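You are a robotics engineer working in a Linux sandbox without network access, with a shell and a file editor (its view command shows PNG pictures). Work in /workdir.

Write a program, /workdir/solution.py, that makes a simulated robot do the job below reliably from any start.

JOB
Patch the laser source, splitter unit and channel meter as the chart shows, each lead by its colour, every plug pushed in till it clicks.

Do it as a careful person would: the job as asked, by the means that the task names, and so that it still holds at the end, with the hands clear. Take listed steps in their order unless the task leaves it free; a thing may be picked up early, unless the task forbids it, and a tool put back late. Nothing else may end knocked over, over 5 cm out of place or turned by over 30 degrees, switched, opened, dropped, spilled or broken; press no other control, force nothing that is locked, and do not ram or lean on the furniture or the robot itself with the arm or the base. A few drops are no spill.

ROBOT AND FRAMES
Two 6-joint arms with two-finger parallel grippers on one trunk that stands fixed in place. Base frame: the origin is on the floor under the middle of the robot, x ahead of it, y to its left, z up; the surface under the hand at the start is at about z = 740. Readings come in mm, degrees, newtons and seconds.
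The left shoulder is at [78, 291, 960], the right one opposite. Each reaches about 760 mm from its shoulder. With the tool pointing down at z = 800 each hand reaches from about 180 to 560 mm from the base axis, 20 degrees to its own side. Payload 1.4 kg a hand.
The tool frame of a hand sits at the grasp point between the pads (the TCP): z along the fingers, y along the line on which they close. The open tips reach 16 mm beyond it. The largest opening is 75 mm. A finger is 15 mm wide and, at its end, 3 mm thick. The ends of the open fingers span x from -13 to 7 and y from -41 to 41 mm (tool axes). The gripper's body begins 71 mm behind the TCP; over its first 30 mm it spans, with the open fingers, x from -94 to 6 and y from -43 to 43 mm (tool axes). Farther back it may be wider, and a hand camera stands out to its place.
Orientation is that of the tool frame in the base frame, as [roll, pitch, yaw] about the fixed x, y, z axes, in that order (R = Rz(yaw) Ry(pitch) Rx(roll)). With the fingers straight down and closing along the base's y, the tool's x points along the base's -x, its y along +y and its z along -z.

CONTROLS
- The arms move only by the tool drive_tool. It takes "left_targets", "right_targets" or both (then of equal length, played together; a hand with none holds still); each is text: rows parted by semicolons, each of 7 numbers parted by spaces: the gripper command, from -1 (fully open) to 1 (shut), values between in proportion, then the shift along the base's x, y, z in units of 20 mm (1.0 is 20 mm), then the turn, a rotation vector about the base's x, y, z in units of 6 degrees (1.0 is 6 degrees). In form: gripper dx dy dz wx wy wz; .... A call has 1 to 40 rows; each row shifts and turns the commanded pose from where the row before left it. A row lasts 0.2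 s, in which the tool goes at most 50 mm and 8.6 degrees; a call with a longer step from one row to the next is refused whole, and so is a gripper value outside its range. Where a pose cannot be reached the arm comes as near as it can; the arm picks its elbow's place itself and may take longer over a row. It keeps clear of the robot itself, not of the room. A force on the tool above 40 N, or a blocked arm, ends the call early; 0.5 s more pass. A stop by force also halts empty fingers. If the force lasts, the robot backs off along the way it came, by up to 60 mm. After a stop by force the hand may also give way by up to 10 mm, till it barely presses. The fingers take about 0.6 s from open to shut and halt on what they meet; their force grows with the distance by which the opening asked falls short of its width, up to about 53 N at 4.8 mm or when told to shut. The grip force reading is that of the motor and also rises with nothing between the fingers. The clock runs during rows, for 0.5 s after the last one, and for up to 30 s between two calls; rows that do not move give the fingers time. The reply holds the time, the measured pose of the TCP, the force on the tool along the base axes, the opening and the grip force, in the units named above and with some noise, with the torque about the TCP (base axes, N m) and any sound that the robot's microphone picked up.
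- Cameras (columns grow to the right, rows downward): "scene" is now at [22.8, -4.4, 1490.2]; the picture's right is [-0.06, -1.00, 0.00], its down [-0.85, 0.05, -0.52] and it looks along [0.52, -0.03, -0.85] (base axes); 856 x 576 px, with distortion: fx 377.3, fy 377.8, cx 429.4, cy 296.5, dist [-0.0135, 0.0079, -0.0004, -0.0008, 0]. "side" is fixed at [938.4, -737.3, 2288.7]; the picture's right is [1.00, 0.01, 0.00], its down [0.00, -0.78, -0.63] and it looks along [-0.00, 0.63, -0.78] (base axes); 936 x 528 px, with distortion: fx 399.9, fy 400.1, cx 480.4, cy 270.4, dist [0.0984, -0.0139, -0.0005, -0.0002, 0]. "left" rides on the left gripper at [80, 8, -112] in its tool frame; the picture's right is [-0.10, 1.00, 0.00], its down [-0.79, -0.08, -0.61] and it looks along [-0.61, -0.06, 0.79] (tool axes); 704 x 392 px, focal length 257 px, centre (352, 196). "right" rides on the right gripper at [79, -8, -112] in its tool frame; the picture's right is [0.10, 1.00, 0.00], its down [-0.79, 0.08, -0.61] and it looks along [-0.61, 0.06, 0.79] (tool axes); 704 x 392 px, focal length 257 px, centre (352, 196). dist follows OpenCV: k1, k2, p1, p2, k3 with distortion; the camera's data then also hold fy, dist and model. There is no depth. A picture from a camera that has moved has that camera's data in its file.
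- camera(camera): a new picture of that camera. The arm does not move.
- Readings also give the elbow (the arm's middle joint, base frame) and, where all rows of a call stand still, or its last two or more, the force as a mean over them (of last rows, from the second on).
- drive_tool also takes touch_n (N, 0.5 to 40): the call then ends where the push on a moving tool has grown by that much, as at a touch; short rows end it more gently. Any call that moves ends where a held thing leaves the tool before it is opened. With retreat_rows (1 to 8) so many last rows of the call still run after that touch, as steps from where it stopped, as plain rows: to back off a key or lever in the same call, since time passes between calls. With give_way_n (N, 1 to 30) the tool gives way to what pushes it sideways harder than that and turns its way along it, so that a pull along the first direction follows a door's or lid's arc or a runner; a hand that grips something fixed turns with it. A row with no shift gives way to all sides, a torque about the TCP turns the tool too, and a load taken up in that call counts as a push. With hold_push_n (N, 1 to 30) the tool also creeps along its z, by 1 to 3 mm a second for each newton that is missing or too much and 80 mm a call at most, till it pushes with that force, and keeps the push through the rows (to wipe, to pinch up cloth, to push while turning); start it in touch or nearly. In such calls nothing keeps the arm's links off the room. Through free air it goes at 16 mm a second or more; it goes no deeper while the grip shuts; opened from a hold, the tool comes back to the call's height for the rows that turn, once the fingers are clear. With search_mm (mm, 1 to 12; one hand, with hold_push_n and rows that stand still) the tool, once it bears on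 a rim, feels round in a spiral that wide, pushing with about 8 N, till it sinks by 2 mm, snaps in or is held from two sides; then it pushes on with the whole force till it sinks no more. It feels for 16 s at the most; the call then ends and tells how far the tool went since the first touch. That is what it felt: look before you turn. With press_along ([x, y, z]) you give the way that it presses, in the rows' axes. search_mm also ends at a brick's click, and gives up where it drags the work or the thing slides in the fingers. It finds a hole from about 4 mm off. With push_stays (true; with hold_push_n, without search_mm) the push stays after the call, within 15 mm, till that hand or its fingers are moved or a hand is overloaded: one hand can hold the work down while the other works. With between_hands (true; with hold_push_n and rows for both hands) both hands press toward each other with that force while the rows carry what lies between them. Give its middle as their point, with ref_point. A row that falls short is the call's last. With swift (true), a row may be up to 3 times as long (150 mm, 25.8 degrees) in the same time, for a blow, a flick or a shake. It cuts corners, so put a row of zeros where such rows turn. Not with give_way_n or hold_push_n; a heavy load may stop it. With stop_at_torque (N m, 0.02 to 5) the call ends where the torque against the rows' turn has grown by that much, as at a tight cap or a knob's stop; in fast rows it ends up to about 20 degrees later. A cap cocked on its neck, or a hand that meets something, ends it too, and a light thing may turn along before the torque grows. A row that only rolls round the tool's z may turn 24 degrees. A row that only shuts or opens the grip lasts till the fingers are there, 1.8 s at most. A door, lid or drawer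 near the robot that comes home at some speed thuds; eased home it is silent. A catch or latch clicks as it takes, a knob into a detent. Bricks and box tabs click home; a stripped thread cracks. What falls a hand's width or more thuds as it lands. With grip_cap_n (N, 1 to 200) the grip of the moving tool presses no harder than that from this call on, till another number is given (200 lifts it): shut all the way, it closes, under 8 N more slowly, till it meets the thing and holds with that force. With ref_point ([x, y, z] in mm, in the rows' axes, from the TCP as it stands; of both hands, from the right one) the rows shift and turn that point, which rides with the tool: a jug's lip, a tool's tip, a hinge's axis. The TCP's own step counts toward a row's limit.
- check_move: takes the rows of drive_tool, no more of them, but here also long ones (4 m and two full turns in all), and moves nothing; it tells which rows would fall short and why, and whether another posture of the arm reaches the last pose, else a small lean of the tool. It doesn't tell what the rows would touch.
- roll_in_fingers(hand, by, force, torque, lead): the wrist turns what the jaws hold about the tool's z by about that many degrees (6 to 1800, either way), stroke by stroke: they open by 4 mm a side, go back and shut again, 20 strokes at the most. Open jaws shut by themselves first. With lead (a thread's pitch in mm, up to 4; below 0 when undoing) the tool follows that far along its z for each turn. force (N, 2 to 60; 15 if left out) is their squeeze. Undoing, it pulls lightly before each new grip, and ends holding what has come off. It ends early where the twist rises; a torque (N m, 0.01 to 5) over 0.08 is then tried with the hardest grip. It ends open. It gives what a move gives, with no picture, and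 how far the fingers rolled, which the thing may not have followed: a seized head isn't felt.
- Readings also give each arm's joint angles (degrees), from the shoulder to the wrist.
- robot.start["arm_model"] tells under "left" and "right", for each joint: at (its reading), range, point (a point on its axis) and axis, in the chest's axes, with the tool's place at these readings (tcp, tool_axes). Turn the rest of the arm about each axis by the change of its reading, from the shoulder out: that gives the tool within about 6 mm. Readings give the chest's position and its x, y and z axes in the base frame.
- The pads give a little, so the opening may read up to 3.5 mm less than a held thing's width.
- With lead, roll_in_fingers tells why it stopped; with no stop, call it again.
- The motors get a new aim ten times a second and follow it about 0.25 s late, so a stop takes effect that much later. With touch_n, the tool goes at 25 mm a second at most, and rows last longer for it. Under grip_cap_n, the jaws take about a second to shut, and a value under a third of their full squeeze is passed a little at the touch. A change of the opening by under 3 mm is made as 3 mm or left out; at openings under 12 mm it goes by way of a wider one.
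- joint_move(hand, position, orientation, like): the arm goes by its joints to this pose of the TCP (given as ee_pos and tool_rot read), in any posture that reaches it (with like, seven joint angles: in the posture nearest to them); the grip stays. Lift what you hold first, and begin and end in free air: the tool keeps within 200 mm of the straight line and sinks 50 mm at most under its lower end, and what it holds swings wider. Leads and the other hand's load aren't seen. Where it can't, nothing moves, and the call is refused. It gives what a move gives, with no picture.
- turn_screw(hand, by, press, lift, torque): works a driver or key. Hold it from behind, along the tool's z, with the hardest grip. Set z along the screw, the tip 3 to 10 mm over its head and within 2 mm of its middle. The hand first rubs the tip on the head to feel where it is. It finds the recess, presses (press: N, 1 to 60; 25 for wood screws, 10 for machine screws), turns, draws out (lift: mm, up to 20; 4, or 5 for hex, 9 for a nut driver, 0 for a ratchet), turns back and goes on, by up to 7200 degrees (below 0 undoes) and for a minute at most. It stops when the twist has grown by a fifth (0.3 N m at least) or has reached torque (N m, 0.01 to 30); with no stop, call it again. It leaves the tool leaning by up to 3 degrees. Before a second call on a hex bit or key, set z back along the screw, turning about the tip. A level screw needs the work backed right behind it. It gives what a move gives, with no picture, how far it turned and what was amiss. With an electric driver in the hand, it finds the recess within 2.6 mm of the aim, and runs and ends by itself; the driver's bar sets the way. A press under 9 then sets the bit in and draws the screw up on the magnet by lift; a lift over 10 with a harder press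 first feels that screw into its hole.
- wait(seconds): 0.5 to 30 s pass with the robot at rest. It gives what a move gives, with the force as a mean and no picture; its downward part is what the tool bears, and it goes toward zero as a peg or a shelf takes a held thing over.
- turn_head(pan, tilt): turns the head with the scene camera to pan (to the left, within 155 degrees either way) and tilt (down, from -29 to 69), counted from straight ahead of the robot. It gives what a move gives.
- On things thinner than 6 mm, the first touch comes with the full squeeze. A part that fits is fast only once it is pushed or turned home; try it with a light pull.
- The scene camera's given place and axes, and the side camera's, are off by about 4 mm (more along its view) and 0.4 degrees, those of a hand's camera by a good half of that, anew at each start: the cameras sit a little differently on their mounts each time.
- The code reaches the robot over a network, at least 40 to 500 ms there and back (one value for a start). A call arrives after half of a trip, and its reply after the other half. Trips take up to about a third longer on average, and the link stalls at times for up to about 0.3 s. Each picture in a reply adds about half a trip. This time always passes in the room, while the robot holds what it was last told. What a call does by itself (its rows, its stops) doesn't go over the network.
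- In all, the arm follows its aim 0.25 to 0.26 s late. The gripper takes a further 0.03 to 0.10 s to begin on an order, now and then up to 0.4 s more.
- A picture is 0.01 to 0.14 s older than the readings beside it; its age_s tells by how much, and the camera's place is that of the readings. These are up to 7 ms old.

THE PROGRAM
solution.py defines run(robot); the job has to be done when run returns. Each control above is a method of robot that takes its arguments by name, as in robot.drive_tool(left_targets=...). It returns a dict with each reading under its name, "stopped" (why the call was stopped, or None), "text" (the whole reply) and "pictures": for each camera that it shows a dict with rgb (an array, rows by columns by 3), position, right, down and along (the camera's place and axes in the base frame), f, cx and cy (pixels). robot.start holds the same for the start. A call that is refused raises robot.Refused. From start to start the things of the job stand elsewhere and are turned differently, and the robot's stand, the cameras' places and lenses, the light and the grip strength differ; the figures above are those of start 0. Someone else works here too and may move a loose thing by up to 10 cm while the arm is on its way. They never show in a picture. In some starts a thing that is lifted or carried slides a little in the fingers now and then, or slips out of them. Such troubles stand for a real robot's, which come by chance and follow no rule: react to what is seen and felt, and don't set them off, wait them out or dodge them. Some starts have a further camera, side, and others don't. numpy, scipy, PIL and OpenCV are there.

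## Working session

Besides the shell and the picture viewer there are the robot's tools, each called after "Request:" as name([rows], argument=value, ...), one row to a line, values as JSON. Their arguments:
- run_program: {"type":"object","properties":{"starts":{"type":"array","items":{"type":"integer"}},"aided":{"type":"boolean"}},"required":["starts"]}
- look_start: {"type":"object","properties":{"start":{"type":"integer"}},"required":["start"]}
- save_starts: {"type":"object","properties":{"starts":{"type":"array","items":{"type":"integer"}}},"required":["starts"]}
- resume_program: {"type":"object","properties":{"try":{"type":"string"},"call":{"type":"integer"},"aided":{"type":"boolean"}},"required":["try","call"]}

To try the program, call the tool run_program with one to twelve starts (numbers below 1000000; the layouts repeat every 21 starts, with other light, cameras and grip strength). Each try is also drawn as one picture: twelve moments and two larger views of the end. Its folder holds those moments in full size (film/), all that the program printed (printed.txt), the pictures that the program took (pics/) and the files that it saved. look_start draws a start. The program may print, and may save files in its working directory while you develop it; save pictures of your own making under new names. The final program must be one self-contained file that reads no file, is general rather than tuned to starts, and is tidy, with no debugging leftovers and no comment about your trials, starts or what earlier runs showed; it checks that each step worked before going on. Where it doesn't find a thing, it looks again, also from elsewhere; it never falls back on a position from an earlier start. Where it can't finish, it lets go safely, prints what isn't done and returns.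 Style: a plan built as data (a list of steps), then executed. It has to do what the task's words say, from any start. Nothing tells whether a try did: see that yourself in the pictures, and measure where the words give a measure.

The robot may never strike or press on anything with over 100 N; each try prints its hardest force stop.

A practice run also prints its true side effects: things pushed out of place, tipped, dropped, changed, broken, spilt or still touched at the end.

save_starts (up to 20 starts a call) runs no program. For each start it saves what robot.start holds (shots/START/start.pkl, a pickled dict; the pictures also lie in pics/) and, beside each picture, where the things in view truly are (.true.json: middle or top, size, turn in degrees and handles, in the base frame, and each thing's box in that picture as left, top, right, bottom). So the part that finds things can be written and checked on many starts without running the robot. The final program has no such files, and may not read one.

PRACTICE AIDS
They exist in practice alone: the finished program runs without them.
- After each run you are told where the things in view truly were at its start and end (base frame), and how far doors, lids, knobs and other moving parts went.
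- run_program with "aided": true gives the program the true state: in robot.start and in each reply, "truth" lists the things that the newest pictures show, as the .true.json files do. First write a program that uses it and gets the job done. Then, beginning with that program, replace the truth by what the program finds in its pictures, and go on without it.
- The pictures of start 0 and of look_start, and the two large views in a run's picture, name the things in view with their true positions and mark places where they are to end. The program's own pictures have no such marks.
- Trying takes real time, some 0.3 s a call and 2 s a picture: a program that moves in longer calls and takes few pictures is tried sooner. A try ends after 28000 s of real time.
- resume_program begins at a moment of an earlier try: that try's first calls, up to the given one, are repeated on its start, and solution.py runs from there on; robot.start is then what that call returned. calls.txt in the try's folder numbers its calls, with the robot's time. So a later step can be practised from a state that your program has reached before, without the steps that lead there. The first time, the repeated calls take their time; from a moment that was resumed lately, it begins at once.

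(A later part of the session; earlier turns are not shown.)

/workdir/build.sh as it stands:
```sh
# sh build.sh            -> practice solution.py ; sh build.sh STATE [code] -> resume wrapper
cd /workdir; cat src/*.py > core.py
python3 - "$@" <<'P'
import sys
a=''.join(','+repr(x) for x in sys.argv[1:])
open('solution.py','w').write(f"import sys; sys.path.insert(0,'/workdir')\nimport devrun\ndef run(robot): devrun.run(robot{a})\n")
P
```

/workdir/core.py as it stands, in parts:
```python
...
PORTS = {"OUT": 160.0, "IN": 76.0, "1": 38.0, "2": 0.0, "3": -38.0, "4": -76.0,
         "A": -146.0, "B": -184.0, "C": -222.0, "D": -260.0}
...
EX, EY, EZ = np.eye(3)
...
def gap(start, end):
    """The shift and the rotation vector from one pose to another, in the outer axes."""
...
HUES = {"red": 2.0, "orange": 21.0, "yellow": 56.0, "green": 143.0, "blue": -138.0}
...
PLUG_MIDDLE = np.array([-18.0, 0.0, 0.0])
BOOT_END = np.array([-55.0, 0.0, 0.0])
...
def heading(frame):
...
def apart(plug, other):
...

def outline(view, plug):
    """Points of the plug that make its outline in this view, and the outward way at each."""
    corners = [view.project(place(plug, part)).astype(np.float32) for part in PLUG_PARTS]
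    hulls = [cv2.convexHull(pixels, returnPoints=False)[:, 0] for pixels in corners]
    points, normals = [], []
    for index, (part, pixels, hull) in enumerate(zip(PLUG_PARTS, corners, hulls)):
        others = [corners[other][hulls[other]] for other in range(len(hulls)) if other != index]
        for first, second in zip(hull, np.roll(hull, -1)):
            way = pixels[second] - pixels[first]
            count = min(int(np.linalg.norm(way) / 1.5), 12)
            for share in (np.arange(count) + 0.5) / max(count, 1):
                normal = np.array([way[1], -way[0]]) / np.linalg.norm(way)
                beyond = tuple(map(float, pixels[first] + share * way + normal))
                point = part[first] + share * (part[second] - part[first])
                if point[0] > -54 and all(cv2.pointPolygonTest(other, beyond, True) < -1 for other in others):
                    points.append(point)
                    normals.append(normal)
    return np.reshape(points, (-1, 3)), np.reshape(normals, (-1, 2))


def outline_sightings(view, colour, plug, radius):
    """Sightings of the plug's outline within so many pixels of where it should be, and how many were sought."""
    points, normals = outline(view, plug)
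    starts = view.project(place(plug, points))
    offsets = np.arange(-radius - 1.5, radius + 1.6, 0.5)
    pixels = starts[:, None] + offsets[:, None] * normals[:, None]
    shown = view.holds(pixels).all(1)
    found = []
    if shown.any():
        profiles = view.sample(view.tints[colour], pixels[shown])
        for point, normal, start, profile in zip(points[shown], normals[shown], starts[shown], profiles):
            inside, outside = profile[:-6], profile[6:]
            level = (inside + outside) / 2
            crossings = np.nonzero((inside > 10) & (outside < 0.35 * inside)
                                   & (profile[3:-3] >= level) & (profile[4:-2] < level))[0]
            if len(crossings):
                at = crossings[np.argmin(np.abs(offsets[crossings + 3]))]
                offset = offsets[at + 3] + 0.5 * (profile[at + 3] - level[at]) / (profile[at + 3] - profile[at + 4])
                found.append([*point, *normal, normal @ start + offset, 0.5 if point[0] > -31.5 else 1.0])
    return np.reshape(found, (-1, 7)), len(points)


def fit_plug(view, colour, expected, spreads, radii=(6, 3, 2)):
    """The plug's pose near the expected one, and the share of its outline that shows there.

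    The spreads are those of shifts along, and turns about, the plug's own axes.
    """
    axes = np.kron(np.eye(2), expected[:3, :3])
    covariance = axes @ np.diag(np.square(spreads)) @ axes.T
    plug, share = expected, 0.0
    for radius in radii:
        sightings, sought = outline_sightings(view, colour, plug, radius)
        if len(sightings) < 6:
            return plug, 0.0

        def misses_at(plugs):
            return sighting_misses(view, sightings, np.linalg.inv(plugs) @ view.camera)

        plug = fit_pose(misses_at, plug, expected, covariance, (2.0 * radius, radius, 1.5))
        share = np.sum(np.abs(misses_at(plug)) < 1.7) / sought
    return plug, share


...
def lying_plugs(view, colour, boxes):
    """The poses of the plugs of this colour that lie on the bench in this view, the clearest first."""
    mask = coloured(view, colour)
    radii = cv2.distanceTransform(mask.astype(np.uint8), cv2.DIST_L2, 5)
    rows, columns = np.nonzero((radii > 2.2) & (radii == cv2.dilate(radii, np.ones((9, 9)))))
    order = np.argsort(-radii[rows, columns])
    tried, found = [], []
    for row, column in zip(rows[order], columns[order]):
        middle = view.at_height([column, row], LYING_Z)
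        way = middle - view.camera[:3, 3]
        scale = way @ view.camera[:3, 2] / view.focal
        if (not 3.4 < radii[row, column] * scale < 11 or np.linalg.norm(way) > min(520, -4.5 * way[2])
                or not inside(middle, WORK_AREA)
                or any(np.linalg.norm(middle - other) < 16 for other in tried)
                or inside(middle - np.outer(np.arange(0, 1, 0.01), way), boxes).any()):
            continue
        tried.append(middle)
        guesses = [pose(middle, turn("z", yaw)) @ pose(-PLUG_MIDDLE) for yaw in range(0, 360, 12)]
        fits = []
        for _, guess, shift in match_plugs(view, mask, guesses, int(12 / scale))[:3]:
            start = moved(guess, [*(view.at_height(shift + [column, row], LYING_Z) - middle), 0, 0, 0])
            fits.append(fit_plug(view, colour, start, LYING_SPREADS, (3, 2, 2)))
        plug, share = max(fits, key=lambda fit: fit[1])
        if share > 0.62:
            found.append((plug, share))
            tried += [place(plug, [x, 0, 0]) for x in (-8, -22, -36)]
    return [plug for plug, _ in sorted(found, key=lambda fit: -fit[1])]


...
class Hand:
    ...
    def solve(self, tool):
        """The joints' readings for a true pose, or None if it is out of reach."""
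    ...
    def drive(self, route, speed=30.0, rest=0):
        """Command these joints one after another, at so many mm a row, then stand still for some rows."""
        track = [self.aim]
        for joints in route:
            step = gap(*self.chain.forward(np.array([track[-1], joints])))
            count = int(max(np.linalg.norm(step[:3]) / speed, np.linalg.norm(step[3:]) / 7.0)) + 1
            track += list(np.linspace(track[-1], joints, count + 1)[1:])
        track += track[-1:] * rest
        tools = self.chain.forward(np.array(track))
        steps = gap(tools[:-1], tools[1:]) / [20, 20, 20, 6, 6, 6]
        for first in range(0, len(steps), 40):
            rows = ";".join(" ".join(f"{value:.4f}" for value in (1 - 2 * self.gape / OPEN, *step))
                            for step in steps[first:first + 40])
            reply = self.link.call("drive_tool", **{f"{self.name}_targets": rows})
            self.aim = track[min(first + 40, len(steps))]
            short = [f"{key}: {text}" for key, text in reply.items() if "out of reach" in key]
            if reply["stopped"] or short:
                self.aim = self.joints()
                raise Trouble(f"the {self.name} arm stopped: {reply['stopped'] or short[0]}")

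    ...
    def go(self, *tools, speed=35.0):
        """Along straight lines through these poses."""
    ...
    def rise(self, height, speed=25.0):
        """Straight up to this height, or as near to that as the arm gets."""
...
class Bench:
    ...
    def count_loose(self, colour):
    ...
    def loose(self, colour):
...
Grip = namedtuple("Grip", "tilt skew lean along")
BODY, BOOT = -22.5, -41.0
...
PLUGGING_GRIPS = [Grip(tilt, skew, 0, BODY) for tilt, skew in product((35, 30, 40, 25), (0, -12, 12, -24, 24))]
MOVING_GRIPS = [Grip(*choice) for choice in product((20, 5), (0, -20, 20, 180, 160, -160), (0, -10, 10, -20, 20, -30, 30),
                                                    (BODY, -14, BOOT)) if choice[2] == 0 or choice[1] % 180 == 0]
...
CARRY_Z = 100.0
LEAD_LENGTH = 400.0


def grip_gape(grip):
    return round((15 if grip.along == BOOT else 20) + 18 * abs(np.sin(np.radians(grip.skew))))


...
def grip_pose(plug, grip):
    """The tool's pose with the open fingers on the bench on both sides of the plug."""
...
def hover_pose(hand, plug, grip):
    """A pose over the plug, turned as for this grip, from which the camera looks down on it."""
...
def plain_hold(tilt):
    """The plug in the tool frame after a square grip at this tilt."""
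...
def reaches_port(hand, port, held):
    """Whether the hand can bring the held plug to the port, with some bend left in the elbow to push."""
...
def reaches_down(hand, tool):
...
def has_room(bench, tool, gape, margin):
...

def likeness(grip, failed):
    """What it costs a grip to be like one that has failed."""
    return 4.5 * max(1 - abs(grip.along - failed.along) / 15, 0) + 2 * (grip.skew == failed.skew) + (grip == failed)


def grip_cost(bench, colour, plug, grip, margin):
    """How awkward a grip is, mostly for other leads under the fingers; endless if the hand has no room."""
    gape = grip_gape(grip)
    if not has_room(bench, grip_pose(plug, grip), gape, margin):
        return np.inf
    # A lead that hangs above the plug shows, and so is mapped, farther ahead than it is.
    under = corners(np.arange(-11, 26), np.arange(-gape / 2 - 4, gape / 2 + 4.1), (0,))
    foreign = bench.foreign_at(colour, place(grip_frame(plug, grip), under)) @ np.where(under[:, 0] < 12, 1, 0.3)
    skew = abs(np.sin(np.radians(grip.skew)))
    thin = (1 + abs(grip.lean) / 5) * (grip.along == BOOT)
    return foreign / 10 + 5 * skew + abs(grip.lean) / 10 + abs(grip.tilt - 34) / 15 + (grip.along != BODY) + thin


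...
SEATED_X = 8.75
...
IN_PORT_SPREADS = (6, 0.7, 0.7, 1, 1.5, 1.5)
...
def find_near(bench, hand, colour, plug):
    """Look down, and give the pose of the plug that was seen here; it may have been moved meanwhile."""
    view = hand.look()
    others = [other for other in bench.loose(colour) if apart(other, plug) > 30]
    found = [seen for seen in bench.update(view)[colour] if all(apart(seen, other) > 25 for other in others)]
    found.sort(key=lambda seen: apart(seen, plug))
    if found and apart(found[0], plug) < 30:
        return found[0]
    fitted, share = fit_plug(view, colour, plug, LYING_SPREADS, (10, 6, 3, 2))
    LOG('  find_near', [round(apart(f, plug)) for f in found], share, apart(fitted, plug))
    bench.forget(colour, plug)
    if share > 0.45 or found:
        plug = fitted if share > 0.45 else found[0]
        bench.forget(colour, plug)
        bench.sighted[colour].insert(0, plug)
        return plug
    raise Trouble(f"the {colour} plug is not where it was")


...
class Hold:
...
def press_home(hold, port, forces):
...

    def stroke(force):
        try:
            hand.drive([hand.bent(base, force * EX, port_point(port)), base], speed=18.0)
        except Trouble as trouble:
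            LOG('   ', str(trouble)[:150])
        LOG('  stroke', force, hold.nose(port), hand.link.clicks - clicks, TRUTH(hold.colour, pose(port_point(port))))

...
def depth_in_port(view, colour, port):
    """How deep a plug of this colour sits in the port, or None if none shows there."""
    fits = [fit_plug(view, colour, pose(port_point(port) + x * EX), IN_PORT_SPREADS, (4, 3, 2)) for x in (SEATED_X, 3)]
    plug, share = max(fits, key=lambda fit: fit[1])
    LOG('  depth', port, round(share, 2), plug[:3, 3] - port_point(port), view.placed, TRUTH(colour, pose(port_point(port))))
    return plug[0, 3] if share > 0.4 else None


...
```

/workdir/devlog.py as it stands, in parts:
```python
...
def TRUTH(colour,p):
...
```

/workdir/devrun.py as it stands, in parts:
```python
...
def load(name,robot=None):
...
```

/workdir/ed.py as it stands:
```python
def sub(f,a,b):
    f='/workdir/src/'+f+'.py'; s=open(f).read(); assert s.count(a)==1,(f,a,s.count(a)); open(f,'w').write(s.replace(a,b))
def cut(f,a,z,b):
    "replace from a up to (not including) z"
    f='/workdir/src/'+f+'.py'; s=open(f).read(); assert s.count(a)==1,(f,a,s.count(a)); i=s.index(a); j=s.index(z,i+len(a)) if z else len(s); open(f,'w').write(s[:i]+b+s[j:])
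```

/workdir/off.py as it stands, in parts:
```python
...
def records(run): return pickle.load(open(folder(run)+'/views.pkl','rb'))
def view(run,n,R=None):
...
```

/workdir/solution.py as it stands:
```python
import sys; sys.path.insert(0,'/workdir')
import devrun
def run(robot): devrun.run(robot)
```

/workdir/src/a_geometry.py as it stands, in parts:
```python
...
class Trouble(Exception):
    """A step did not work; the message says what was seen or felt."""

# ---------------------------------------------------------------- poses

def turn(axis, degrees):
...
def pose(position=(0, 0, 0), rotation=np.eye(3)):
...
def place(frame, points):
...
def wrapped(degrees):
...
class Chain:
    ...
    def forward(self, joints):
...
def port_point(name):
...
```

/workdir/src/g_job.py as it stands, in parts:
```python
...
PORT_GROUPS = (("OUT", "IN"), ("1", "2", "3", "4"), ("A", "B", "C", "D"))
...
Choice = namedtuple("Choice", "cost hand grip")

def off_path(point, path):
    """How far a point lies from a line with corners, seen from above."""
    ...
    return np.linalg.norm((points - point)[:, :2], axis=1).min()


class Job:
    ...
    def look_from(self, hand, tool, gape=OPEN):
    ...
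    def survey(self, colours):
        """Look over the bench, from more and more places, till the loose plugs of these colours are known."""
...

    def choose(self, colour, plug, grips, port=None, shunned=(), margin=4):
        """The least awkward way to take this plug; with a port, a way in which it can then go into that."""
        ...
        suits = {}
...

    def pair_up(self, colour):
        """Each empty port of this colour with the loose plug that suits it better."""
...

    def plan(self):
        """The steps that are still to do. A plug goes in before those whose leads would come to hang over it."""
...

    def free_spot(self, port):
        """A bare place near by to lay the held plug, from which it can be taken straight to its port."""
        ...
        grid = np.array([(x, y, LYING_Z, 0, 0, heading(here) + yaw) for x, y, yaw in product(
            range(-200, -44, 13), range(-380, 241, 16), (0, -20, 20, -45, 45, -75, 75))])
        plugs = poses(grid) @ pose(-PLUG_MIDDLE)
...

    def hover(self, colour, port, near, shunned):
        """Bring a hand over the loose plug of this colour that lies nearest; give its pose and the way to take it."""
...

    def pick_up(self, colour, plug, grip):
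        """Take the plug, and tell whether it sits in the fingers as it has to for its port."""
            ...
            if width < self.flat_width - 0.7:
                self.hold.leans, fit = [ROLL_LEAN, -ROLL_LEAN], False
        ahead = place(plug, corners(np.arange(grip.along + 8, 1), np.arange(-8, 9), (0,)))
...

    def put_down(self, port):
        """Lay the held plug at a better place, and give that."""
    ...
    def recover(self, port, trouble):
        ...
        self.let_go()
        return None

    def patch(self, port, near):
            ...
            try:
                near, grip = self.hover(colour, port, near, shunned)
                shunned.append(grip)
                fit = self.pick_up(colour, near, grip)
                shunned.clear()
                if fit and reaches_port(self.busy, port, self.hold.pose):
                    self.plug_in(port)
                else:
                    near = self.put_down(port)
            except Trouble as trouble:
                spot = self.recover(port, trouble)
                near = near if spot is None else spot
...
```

View /workdir/v/a.png

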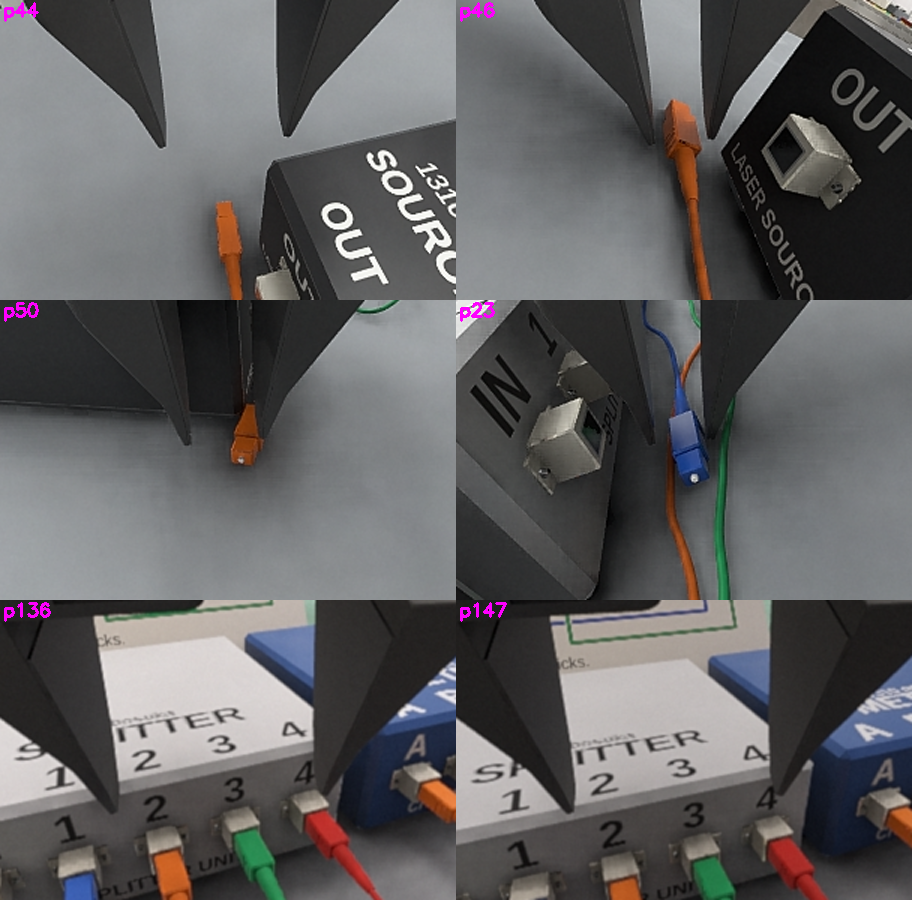

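```bash
cd /workdir && python3 - <<'E'
from ed import *
sub('bb_plug','''def outline(view, plug):
    """Points of the plug that make its outline in this view, and the outward way at each."""''','''def outline(view, plug, front):
    """Points of the plug, behind this front, that make its outline in this view, and the outward way at each."""''')
sub('bb_plug','if point[0] > -54 and all(','if -54 < point[0] < front and all(')
sub('bb_plug','def outline_sightings(view, colour, plug, radius):','def outline_sightings(view, colour, plug, radius, front):')
sub('bb_plug','outline(view, plug)\n','outline(view, plug, front)\n')
sub('bb_plug','radii=(6, 3, 2)):','radii, front=1.0):')
sub('bb_plug','outline_sightings(view, colour, plug, radius)\n','outline_sightings(view, colour, plug, radius, front)\n')
cut('f_work','    fits = [fit_plug(view, colour, pose(port_point(port) + x * EX)','    plug, share = max','''    fits = [fit_plug(view, colour, pose(port_point(port) + x * EX), IN_PORT_SPREADS, (4, 3, 2), front=-14)
            for x in (SEATED_X, 3)]
''')
cut('c_hand','            step = gap(*self.chain.forward(np.array([track[-1], joints])))','            track += list','''            tools = self.chain.forward(np.linspace(track[-1], joints, 7))
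            shift, swing = np.linalg.norm(gap(tools[:-1], tools[1:]).reshape(6, 2, 3), axis=2).max(0)
            count = int(6 * max(shift / speed, swing / 7.0)) + 1
''')
E
sh build.sh; cat > t_depth.py <<'E'
from off import *
import re,collections
D=collections.defaultdict(list)
for run in sys.argv[1:]:
    R=records(run)
    for l in open(f'runs/{run}/dev.txt'):
        m=re.match(r'\[\s*\d+ p\s*(\d+).*depth (\w+) ([\d.]+) \[\s*(\S+).*(True|False) T\((\d+) \S+ (\d+)',l)
        if m and m[5]=='True':
            v=view(run,int(m[1]),R); c={'OUT':'yellow','IN':'yellow','1':'blue','C':'blue','2':'orange','A':'orange','3':'green','D':'green','4':'red','B':'red'}[m[2]]
            f=[fit_plug(v,c,pose(port_point(m[2])+x*EX),IN_PORT_SPREADS,(4,3,2),front=-14) for x in (SEATED_X,3)]
            D[m[2]].append(' '.join(f'{p[0,3]:.1f}/{s:.2f}' for p,s in f)+('' if int(m[7])>770 else ' EMPTY'))
for k in D: print(k,' | '.join(D[k]))
E
python3 t_depth.py 030_start0 030_start4 031_start0 031_start10; cat runs/03[01]*/dev.txt | grep "stroke" | awk '{for(i=1;i<=NF;i++) if($i=="stroke") f=$(i+1)} / 1 T/{if(!s) printf "%s ",f; s=1;next}{s=0}'
```

```text
A 8.8/0.00 3.0/0.00 EMPTY | 8.8/0.00 3.0/0.00 EMPTY | 8.8/0.00 3.0/0.00 EMPTY | 8.6/0.98 5.3/0.80 | 8.3/1.00 5.1/0.80 | 8.4/0.98 6.0/0.82 | 8.7/1.00 6.6/0.84 | 8.7/1.00 5.1/0.78 | 8.7/1.00 6.6/0.84 | 8.6/1.00 4.6/0.80
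OUT 9.3/1.00 9.3/1.00 | 9.1/1.00 9.3/0.94 | 8.8/0.00 3.0/0.00 | 8.8/0.00 3.0/0.00 | 9.5/1.00 9.5/0.98 | 9.1/1.00 10.8/0.80 | 8.5/0.98 5.1/0.76 | 8.7/1.00 8.8/0.90
IN 8.9/1.00 9.2/1.00 | 9.0/1.00 9.0/1.00 | 9.3/0.98 9.2/0.98 | 8.9/1.00 8.9/1.00 | 8.1/1.00 8.1/1.00 | 8.0/1.00 8.0/1.00 | 8.8/1.00 8.6/1.00 | 8.8/1.00 8.8/0.98
1 8.7/1.00 7.4/0.86 | 8.9/1.00 7.0/0.84 | 9.1/1.00 7.1/0.80 | 9.0/0.96 8.7/0.94 | 8.5/0.94 8.5/0.96 | 8.6/1.00 8.6/0.94 | 8.8/1.00 9.3/0.82
2 8.7/0.98 8.7/1.00 | 9.0/1.00 9.0/1.00 | 8.9/1.00 9.0/1.00 | 8.0/0.98 7.9/0.96 | 8.0/0.98 8.0/1.00 | 8.6/0.98 8.3/1.00 | 8.1/0.96 7.4/0.98 | 8.8/0.00 3.0/0.00 | 8.8/0.00 3.0/0.00
3 9.2/0.96 9.4/0.96 | 9.5/0.92 9.5/0.92 | 9.5/0.96 9.6/0.98 | 8.7/1.00 8.6/1.00 | 9.0/0.96 8.8/0.94 | 9.6/0.92 9.6/0.92 | 9.9/0.88 9.8/0.88
4 8.9/1.00 8.9/0.94 | 8.8/0.00 3.0/0.00 | 9.4/1.00 8.1/0.84 | 8.8/1.00 8.2/0.89 | 8.9/1.00 8.5/0.81 | 9.0/1.00 7.7/0.86 | 9.2/1.00 7.6/0.84
B 8.6/1.00 8.5/0.98 | 8.9/1.00 9.2/0.96 | 9.2/1.00 9.2/1.00 | 9.1/1.00 9.3/1.00 | 9.2/0.98 9.2/0.98 | 9.0/1.00 8.9/0.94 | 9.0/1.00 8.9/0.98 | 9.0/1.00 8.3/0.90
C 8.8/0.00 3.0/0.00 EMPTY | 8.8/0.00 3.0/0.00 EMPTY | 9.3/1.00 9.2/1.00 | 9.4/1.00 9.4/1.00 | 9.3/0.98 9.2/0.85 | 9.4/1.00 9.5/0.92 | 9.3/1.00 9.3/1.00 | 9.5/1.00 9.5/1.00
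D 9.4/0.98 7.7/0.84 | 9.5/1.00 11.0/0.80 | 9.4/1.00 9.6/1.00 | 9.4/1.00 9.2/0.90 | 9.8/0.96 9.9/0.84 | 9.7/0.94 11.0/0.76 | 8.8/0.00 3.0/0.00 EMPTY | 8.8/0.00 3.0/0.00 EMPTY
17 22 22 22 12 17 17 17 22 22 22 17 22 17 17 22 22 22 22 22 27 22 22 27 27 17 17 17 22 
```

```bash
cd /workdir && python3 - <<'E'
from ed import *
sub('f_work','''            stroke(force)
            return True''','''            stroke(force + 4)
            return True''')
sub('f_work','return plug[0, 3] if share > 0.4 else None','return plug[0, 3] if share > 0.55 else None')
sub('f_work','''    raise Trouble(f"the {colour} plug is not where it was")''','''    return None''')
sub('f_work','''    """Look down, and give the pose of the plug that was seen here; it may have been moved meanwhile."""''','''    """Look down, and give the pose of the plug that was seen here, or None if it has been moved away."""''')
cut('e_grip','MOVING_GRIPS = ','ROLL_LEAN','''MOVING_GRIPS = ([Grip(tilt, skew, 0, along) for tilt, skew, along
                 in product((20, 5), (0, -20, 20, 180, 160, -160), (BODY, -14, BOOT))]
                + [Grip(tilt, skew, lean, along) for tilt, skew, lean, along
                   in product((5, 15), (0, 180), (-10, 10, -17, 17, -24, 24), (BODY, -14, BOOT))])
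''')
sub('e_grip','''LEAD_LENGTH = 400.0
''','''LEAD_LENGTH = 400.0
LEAD_SPAN = 375.0  # seen from above, with one end off the bench
''')
sub('e_grip','''    return round((15 if grip.along == BOOT else 20) + 18''','''    return round((15 if grip.along == BOOT else 20) - abs(grip.lean) / 8 + 18''')
sub('e_grip','def likeness(','''def wall_bound(bench, plug, margin):
    """Whether the plug lies so near the units that no upright hand has room to take it."""
    grips = [Grip(tilt, skew, 0, BODY) for tilt, skew in ((30, 0), (5, 0), (35, -24), (35, 24))]
    return not any(has_room(bench, grip_pose(plug, grip), grip_gape(grip), margin) for grip in grips)


def dragged(plug, end):
    """Where a loose plug comes to lie when its lead's other end is carried to this point."""
    boot = place(plug, BOOT_END)
    way = (boot - end) * [1, 1, 0]
    excess = np.linalg.norm(way) - LEAD_SPAN
    if excess <= 0:
        return plug
    swing = wrapped(np.degrees(np.arctan2(way[1], way[0])) - heading(plug)) * (1 - np.exp(-excess / 50))
    return pose(boot - way * excess / np.linalg.norm(way), turn("z", heading(plug) + swing)) @ pose(-BOOT_END)


def likeness(''')
sub('e_grip','''    return foreign / 10 + 5 * skew + abs(grip.lean) / 10 + abs(grip.tilt - 34) / 15 + (grip.along != BODY) + thin''',
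'''    tilt = abs(grip.tilt - 34) / 15 if grip.lean == 0 else 2 + grip.tilt / 20
    return foreign / 10 + 5 * skew + abs(grip.lean) / 10 + tilt + (grip.along != BODY) + thin''')

cut('g_job','    def choose(','    def pair_up(','''    def choose(self, colour, plug, grips, port=None, shunned=(), stance=None, margin=4):
        """The least awkward way to take this plug; with a port, a way in which it can then go into that."""
        costs = {grip: grip_cost(self.bench, colour, plug, grip, margin) + sum(likeness(grip, bad) for bad in shunned)
                 for grip in grips}
        choices = [Choice(cost + 0.3 * (hand is not self.busy), hand, grip)
                   for grip, cost in costs.items() for hand in self.hands.values() if cost < np.inf]
        choices = [choice._replace(cost=choice.cost + 2 * (stance is not None and not same_stance(choice, stance)))
                   for choice in choices]
        suits = {}
        for cost, hand, grip in sorted(choices, key=lambda choice: choice.cost):
            if (hand, grip.tilt) not in suits:
                suits[hand, grip.tilt] = port is None or reaches_port(hand, port, plain_hold(grip.tilt))
            if (suits[hand, grip.tilt] and reaches_down(hand, grip_pose(plug, grip))
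                    and hover_pose(hand, plug, grip) is not None):
                return Choice(cost, hand, grip)
        return Choice(np.inf, None, None)

    def decide(self, port, plug, stance=None):
        """A grip that suits the port if there is a fair one, else one to move the plug to a better place."""
        colour, shunned = self.chart[port], self.shunned[port]
        direct = self.choose(colour, plug, PLUGGING_GRIPS, port, shunned, stance)
        if direct.cost < 4.5:
            return direct
        for margin in (4, 1.5):
            indirect = self.choose(colour, plug, PLUGGING_GRIPS + MOVING_GRIPS, None, shunned, stance, margin)
            if indirect.hand is not None:
                return direct if direct.cost < indirect.cost + 2 else indirect
        raise Hopeless(f"no hand can take the {colour} plug where it lies")

''')
sub('g_job','def off_path(','''def same_stance(choice, other):
    return choice.hand is other.hand and abs(wrapped(choice.grip.skew - other.grip.skew)) < 60


def off_path(''')
sub('a_geometry','''# ---------------------------------------------------------------- poses''','''class Hopeless(Trouble):
    """Trying the step again at once would change nothing."""


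# ---------------------------------------------------------------- poses''')
cut('g_job','    def plan(','    def free_spot(','''    def partner(self, port):
        return next(other for other in PORTS if other != port and self.chart[other] == self.chart[port])

    def plan(self):
        """The steps that are still to do.

        A plug goes in before those whose leads would come to hang over it, and one that lies
        too near the units waits till its lead's other end has drawn it out.
        """
        pairs = {port: plug for colour in HUES for port, plug in self.pair_up(colour)}
        bound = {port for port, plug in pairs.items() if wall_bound(self.bench, plug, 6)}
        steps = [("press", port) for port in self.panel.filled if port not in self.home]

        def harm(port):
            partner, loop = self.partner(port), port_point(port) - 110 * EX
            end = place(pairs[partner], BOOT_END) if partner in pairs else port_point(partner) - 110 * EX
            near = [place(plug, PLUG_MIDDLE) for other, plug in pairs.items() if other not in (port, partner)]
            covering = sum(np.clip(1.4 - off_path(middle, [port_point(port), loop, end]) / 30, 0, 1) for middle in near)
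            crowding = sum(2 * (middle[0] > -90 and abs(middle[1] - PORTS[port]) < 170) for middle in near)
            x, y = pairs[port][:2, 3]
            waiting = 20 * ((port in bound) - (partner in bound)) if partner in pairs else 0
            return waiting + covering + crowding + np.hypot(x, 2 * max(abs(y + 50) - 230, 0)) / 150

        while pairs:
            port = min(pairs, key=harm)
            steps += [("patch", port, pairs.pop(port)), ("press", port)]
            partner = self.partner(port)
            if partner in pairs:
                pairs[partner] = dragged(pairs[partner], port_point(port) + 2 * BOOT_END)
        return steps + [("inspect", ports) for ports in PORT_GROUPS]

''')
sub('g_job','range(-200, -44, 13), range(-380, 241, 16)','range(-200, -44, 13), range(-460, 270, 16)')
cut('g_job','    def hover(','    def pick_up(','''    def hover(self, port, near):
        """Bring a hand over the nearest loose plug of this port's colour; give its pose and the way to take it."""
        colour = self.chart[port]
        for looks_left in range(5, -1, -1):
            self.survey([colour])
            if not self.bench.loose(colour):
                raise Hopeless(f"no loose {colour} plug shows")
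            plug = min(self.bench.loose(colour), key=lambda plug: apart(plug, near))
            stance = self.decide(port, plug)
            self.look_from(stance.hand, hover_pose(stance.hand, plug, stance.grip), 45)
            found = find_near(self.bench, stance.hand, colour, plug)
            if found is not None:
                near, choice = found, self.decide(port, found, stance)
                LOG(' fetch', colour, port, near[:3, 3], round(heading(near)), choice.hand.name, choice.grip, round(choice.cost, 1), TRUTH(colour, near))
                if same_stance(choice, stance) and apart(found, plug) < 40:
                    return found, choice.grip
                if looks_left < 4:
                    self.look_from(choice.hand, hover_pose(choice.hand, found, choice.grip), 45)
                    return found, choice.grip
        raise Trouble(f"the {colour} plug is not where it was seen")

''')
sub('g_job','    def put_down(','''    def draw_out(self, port):
        """If the held lead's other plug would be left too near the units, tow it clear of them."""
        hand, hold = self.busy, self.hold
        for other in self.bench.loose(hold.colour)[:self.bench.count_loose(hold.colour) - 1]:
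            if wall_bound(self.bench, dragged(other, port_point(port) + BOOT_END), 9):
                here, boot = place(hand.tool() @ hold.pose, BOOT_END), place(other, BOOT_END)
                tows = []
                for x, y, skew in product(range(-260, -99, 20), range(-580, 481, 20), (0, -30, 30)):
                    end = np.array([x, y, CARRY_Z - 10])
                    left = place(dragged(other, end), [BODY, 0, 0])
                    yaw = np.degrees(np.arctan2(y - boot[1], x - boot[0])) + skew
                    cost = max(left[0] + 62, 0) + np.linalg.norm(end - here) / 15 + abs(skew) / 10
                    tows.append((cost, pose(end, turn("z", yaw)) @ pose(-BOOT_END) @ np.linalg.inv(hold.pose), end))
                for _, tool, end in sorted(tows, key=lambda tow: tow[0])[:400]:
                    if hand.solve(tool) is not None:
                        LOG('  tow', end, 'other', other[:3, 3], '->', dragged(other, end)[:3, 3])
                        hand.rise(CARRY_Z, speed=15.0)
                        hand.go(tool, speed=20.0)
                        LOG('  towed', TRUTH(hold.colour, dragged(other, end)))
                        self.bench.sighted[hold.colour] = [dragged(other, end)]
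                        return

    def put_down(''')
sub('g_job','''                near, grip = self.hover(colour, port, near, shunned)
''','''                near, grip = self.hover(port, near)
''')
sub('g_job','''                shunned.clear()
''','''                shunned.clear()
                self.draw_out(port)
''')
sub('g_job','''            except Trouble as trouble:
                spot = self.recover''','''            except Hopeless:
                raise
            except Trouble as trouble:
                spot = self.recover''')
E
grep -n "def patch" -A 24 src/g_job.py | head -5; sh build.sh; cat > t_plan.py <<'E'
import sys,time; from devrun import *
core.LOG=print; core.TRUTH=lambda *a:''
np.set_printoptions(precision=1,suppress=True)
job=load('runs/'+sys.argv[1]); t=time.time()
plan=job.plan(); print(' '.join(f'{step[1]}({step[2][0, 3]:.0f},{step[2][1, 3]:.0f})' for step in plan if len(step) > 2),time.time()-t)
for c in HUES: print(c,[(p[:2,3].round(),wall_bound(job.bench,p,6)) for p in job.bench.loose(c)])
E
ls runs/031_start10/st_* | head -3; python3 t_plan.py 031_start10/st_43.pkl
```

```text
336:    def patch(self, port, near):
337-        """Put a plug of the chart's colour, the one that lay near here, into this port."""
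338-        colour, shunned = self.chart[port], self.shunned[port]
339-        for _ in range(6):
340-            if port in self.panel.filled:
runs/031_start10/st_110.pkl
runs/031_start10/st_124.pkl
runs/031_start10/st_152.pkl
A(-73,-269) 3(-72,320) C(34,-441) 1(-17,66) D(-21,-180) 2(2,227) OUT(-147,128) IN(-195,-262) 4(-215,100) B(-138,-405) 1.2203848361968994
red [(array([-215.,  100.]), False), (array([-138., -405.]), False)]
orange [(array([  2., 227.]), True), (array([ -73., -269.]), False)]
yellow [(array([-147.,  128.]), False), (array([-215., -377.]), False)]
green [(array([-72., 320.]), False), (array([ -21., -180.]), True)]
blue [(array([-17.,  66.]), True), (array([  34., -441.]), False)]
```

Request:
run_program(starts=[10,7], aided=true)

```text
start 10: the program ran to its end; ended at 1732 s after 1103 calls; force stops 3, the hardest at 49 N; side effects: none; picture: runs/032_start10/film.png
truly, at the start (base frame, mm): red test lead middle [279.0, -78.0, 742.0]; red test plug middle [244.0, 148.0, 745.0], turned 9.0 degrees; red test plug middle [314.0, -303.0, 745.0], turned -171.0 degrees; yellow test lead middle [275.0, -49.0, 742.0]; yellow test plug middle [305.0, 178.0, 745.0], turned -8.0 degrees; yellow test plug middle [245.0, -275.0, 745.0], turned 172.0 degrees; blue test lead middle [463.0, -112.0, 742.0]; blue test plug middle [440.0, 115.0, 745.0], turned 3.0 degrees; blue test plug middle [487.0, -339.0, 745.0], turned -174.0 degrees; green test lead middle [428.0, 149.0, 743.0]; green test plug middle [394.0, 370.0, 745.0], turned 22.0 degrees; green test plug middle [432.0, -78.0, 745.0], turned -176.0 degrees; orange test lead middle [422.0, 53.0, 742.0]; orange test plug middle [454.0, 275.0, 745.0], turned -9.0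 degrees; orange test plug middle [386.0, -167.0, 745.0], turned 174.0 degrees; splice deck middle [310.0, -690.0, 746.0], turned -93.0 degrees
truly, at the end (base frame, mm): red test lead middle [344.0, -19.0, 758.0]; red test plug middle [438.0, -1.0, 782.0], turned -90.0 degrees; red test plug middle [438.0, -109.0, 782.0], turned -90.0 degrees; yellow test lead middle [353.0, 127.0, 759.0]; yellow test plug middle [438.0, 235.0, 782.0], turned -89.0 degrees; yellow test plug middle [438.0, 151.0, 782.0], turned -90.0 degrees; blue test lead middle [342.0, -33.0, 753.0]; blue test plug middle [438.0, 113.0, 782.0], turned -90.0 degrees; blue test plug middle [438.0, -147.0, 782.0], turned -90.0 degrees; green test lead middle [403.0, -46.0, 760.0]; green test plug middle [438.0, 37.0, 782.0], turned -90.0 degrees; green test plug middle [393.0, -222.0, 750.0], turned -140.0 degrees; orange test lead middle [324.0, -48.0, 747.0]; orange test plug middle [441.0, -9.0, 745.0], turned -71.0 degrees; orange test plug middle [438.0, -71.0, 782.0], turned -90.0 degrees; splice deck middle [310.0, -690.0, 746.0], turned -93.0 degrees
each, approached as far as the arm can: row 1 (row 1: the arm would meet the robot's body; short by 3.0 mm and 0.0 degrees)
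port 1: the right arm stopped: right hand out of reach, approached as far as the arm can: row 2 (row 2: the arm would meet the robot's body; short by 4.0 mm and 0.0 degrees)
port 1: the right arm stopped: right hand out of reach, approached as far as the arm can: row 1 (row 1: the arm would meet the robot's body; short by 4.0 mm and 0.0 degrees)
port D: the fingers do not come down beside the green plug
port D: the right arm stopped: right hand out of reach, approached as far as the arm can: row 3 (row 3: the arm would meet the robot's body; short by 3.0 mm and 0.0 degrees)
port D: the right arm stopped: right hand out of reach, approached as far as the arm can: row 3 (row 3: the arm would meet the robot's body; short by 4.0 mm and 0.0 degrees)
port D: the right arm stopped: stopped in row 9 (right hand): the force on the tool passed its limit at 43 N (the readings are from after the stop); the commanded pose is now the measured one
port D: the right arm stopped: stopped in row 6 (right hand): the force on the tool passed its limit at 49 N (the readings are from after the stop); the commanded pose is now the measured one
port D: the right arm stopped: right hand out of reach, approached as far as the arm can: row 1 (row 1: the arm would meet the robot's body; short by 5.0 mm and 0.0 degrees)
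port D: the right arm stopped: right hand out of reach, approached as far as the arm can: row 2 (row 2: the arm would meet the robot's body; short by 4.0 mm and 0.0 degrees)
port D: the right arm stopped: stopped in row 3 (right hand): the force on the tool passed its limit at 40 N (the readings are from after the stop); the commanded pose is now the measured one
port D: the right arm stopped: right hand out of reach, approached as far as the arm can: row 3 (row 3: the arm would meet the robot's body; short by 3.0 mm and 0.0 degrees)
port 2: the orange plug is not under the fingers
port 2: the fingers do not come down beside the orange plug
port 2: the orange plug is not where it was seen
port 2: the orange plug is not under the fingers
port 2: the fingers do not come down beside the orange plug
port 2: the orange plug is not under the fingers
port D: the grip on the green plug is 13.9 mm wide
port D: the grip on the green plug is 13.0 mm wide
port D: the grip on the green plug is 13.0 mm wide
patch: no hand can take the orange plug where it lies

start 7: the program ran to its end; ended at 1343 s after 1015 calls; force stops 0; side effects: none; picture: runs/032_start7/film.png
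truly, at the start (base frame, mm): red test lead middle [283.0, 41.0, 742.0]; red test plug middle [286.0, 269.0, 745.0], turned -1.0 degrees; red test plug middle [280.0, -188.0, 745.0], turned 179.0 degrees; yellow test lead middle [404.0, 95.0, 743.0]; yellow test plug middle [456.0, 316.0, 745.0], turned -11.0 degrees; yellow test plug middle [348.0, -126.0, 745.0], turned 169.0 degrees; blue test lead middle [352.0, 144.0, 743.0]; blue test plug middle [311.0, 368.0, 745.0], turned 11.0 degrees; blue test plug middle [395.0, -79.0, 745.0], turned -172.0 degrees; green test lead middle [434.0, 133.0, 742.0]; green test plug middle [389.0, 357.0, 745.0], turned 11.0 degrees; green test plug middle [476.0, -91.0, 745.0], turned -171.0 degrees; orange test lead middle [496.0, -67.0, 742.0]; orange test plug middle [511.0, 161.0, 745.0], turned -4.0 degrees; orange test plug middle [481.0, -295.0, 745.0], turned 176.0 degrees; splice deck middle [360.0, -690.0, 746.0], turned -93.0 degrees
truly, at the end (base frame, mm): red test lead middle [368.0, -42.0, 760.0]; red test plug middle [488.0, -1.0, 782.0], turned -90.0 degrees; red test plug middle [488.0, -109.0, 782.0], turned -90.0 degrees; yellow test lead middle [405.0, 134.0, 761.0]; yellow test plug middle [488.0, 235.0, 782.0], turned -90.0 degrees; yellow test plug middle [488.0, 151.0, 782.0], turned -90.0 degrees; blue test lead middle [390.0, -6.0, 758.0]; blue test plug middle [488.0, 113.0, 782.0], turned -90.0 degrees; blue test plug middle [488.0, -147.0, 782.0], turned -90.0 degrees; green test lead middle [410.0, 74.0, 748.0]; green test plug middle [488.0, 37.0, 782.0], turned -90.0 degrees; green test plug middle [417.0, -48.0, 746.0], turned 94.0 degrees; orange test lead middle [376.0, -24.0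, 758.0]; orange test plug middle [488.0, 75.0, 782.0], turned 90.0 degrees; orange test plug middle [488.0, -71.0, 782.0], turned -89.0 degrees; splice deck middle [360.0, -690.0, 746.0], turned -93.0 degrees
port 2: the grip on the orange plug is 8.8 mm wide
port 2: the fingers do not come down beside the orange plug
port 2: the grip on the orange plug is 0.0 mm wide
port D: the left hand does not feel the bench
port D: the left hand does not feel the bench
```

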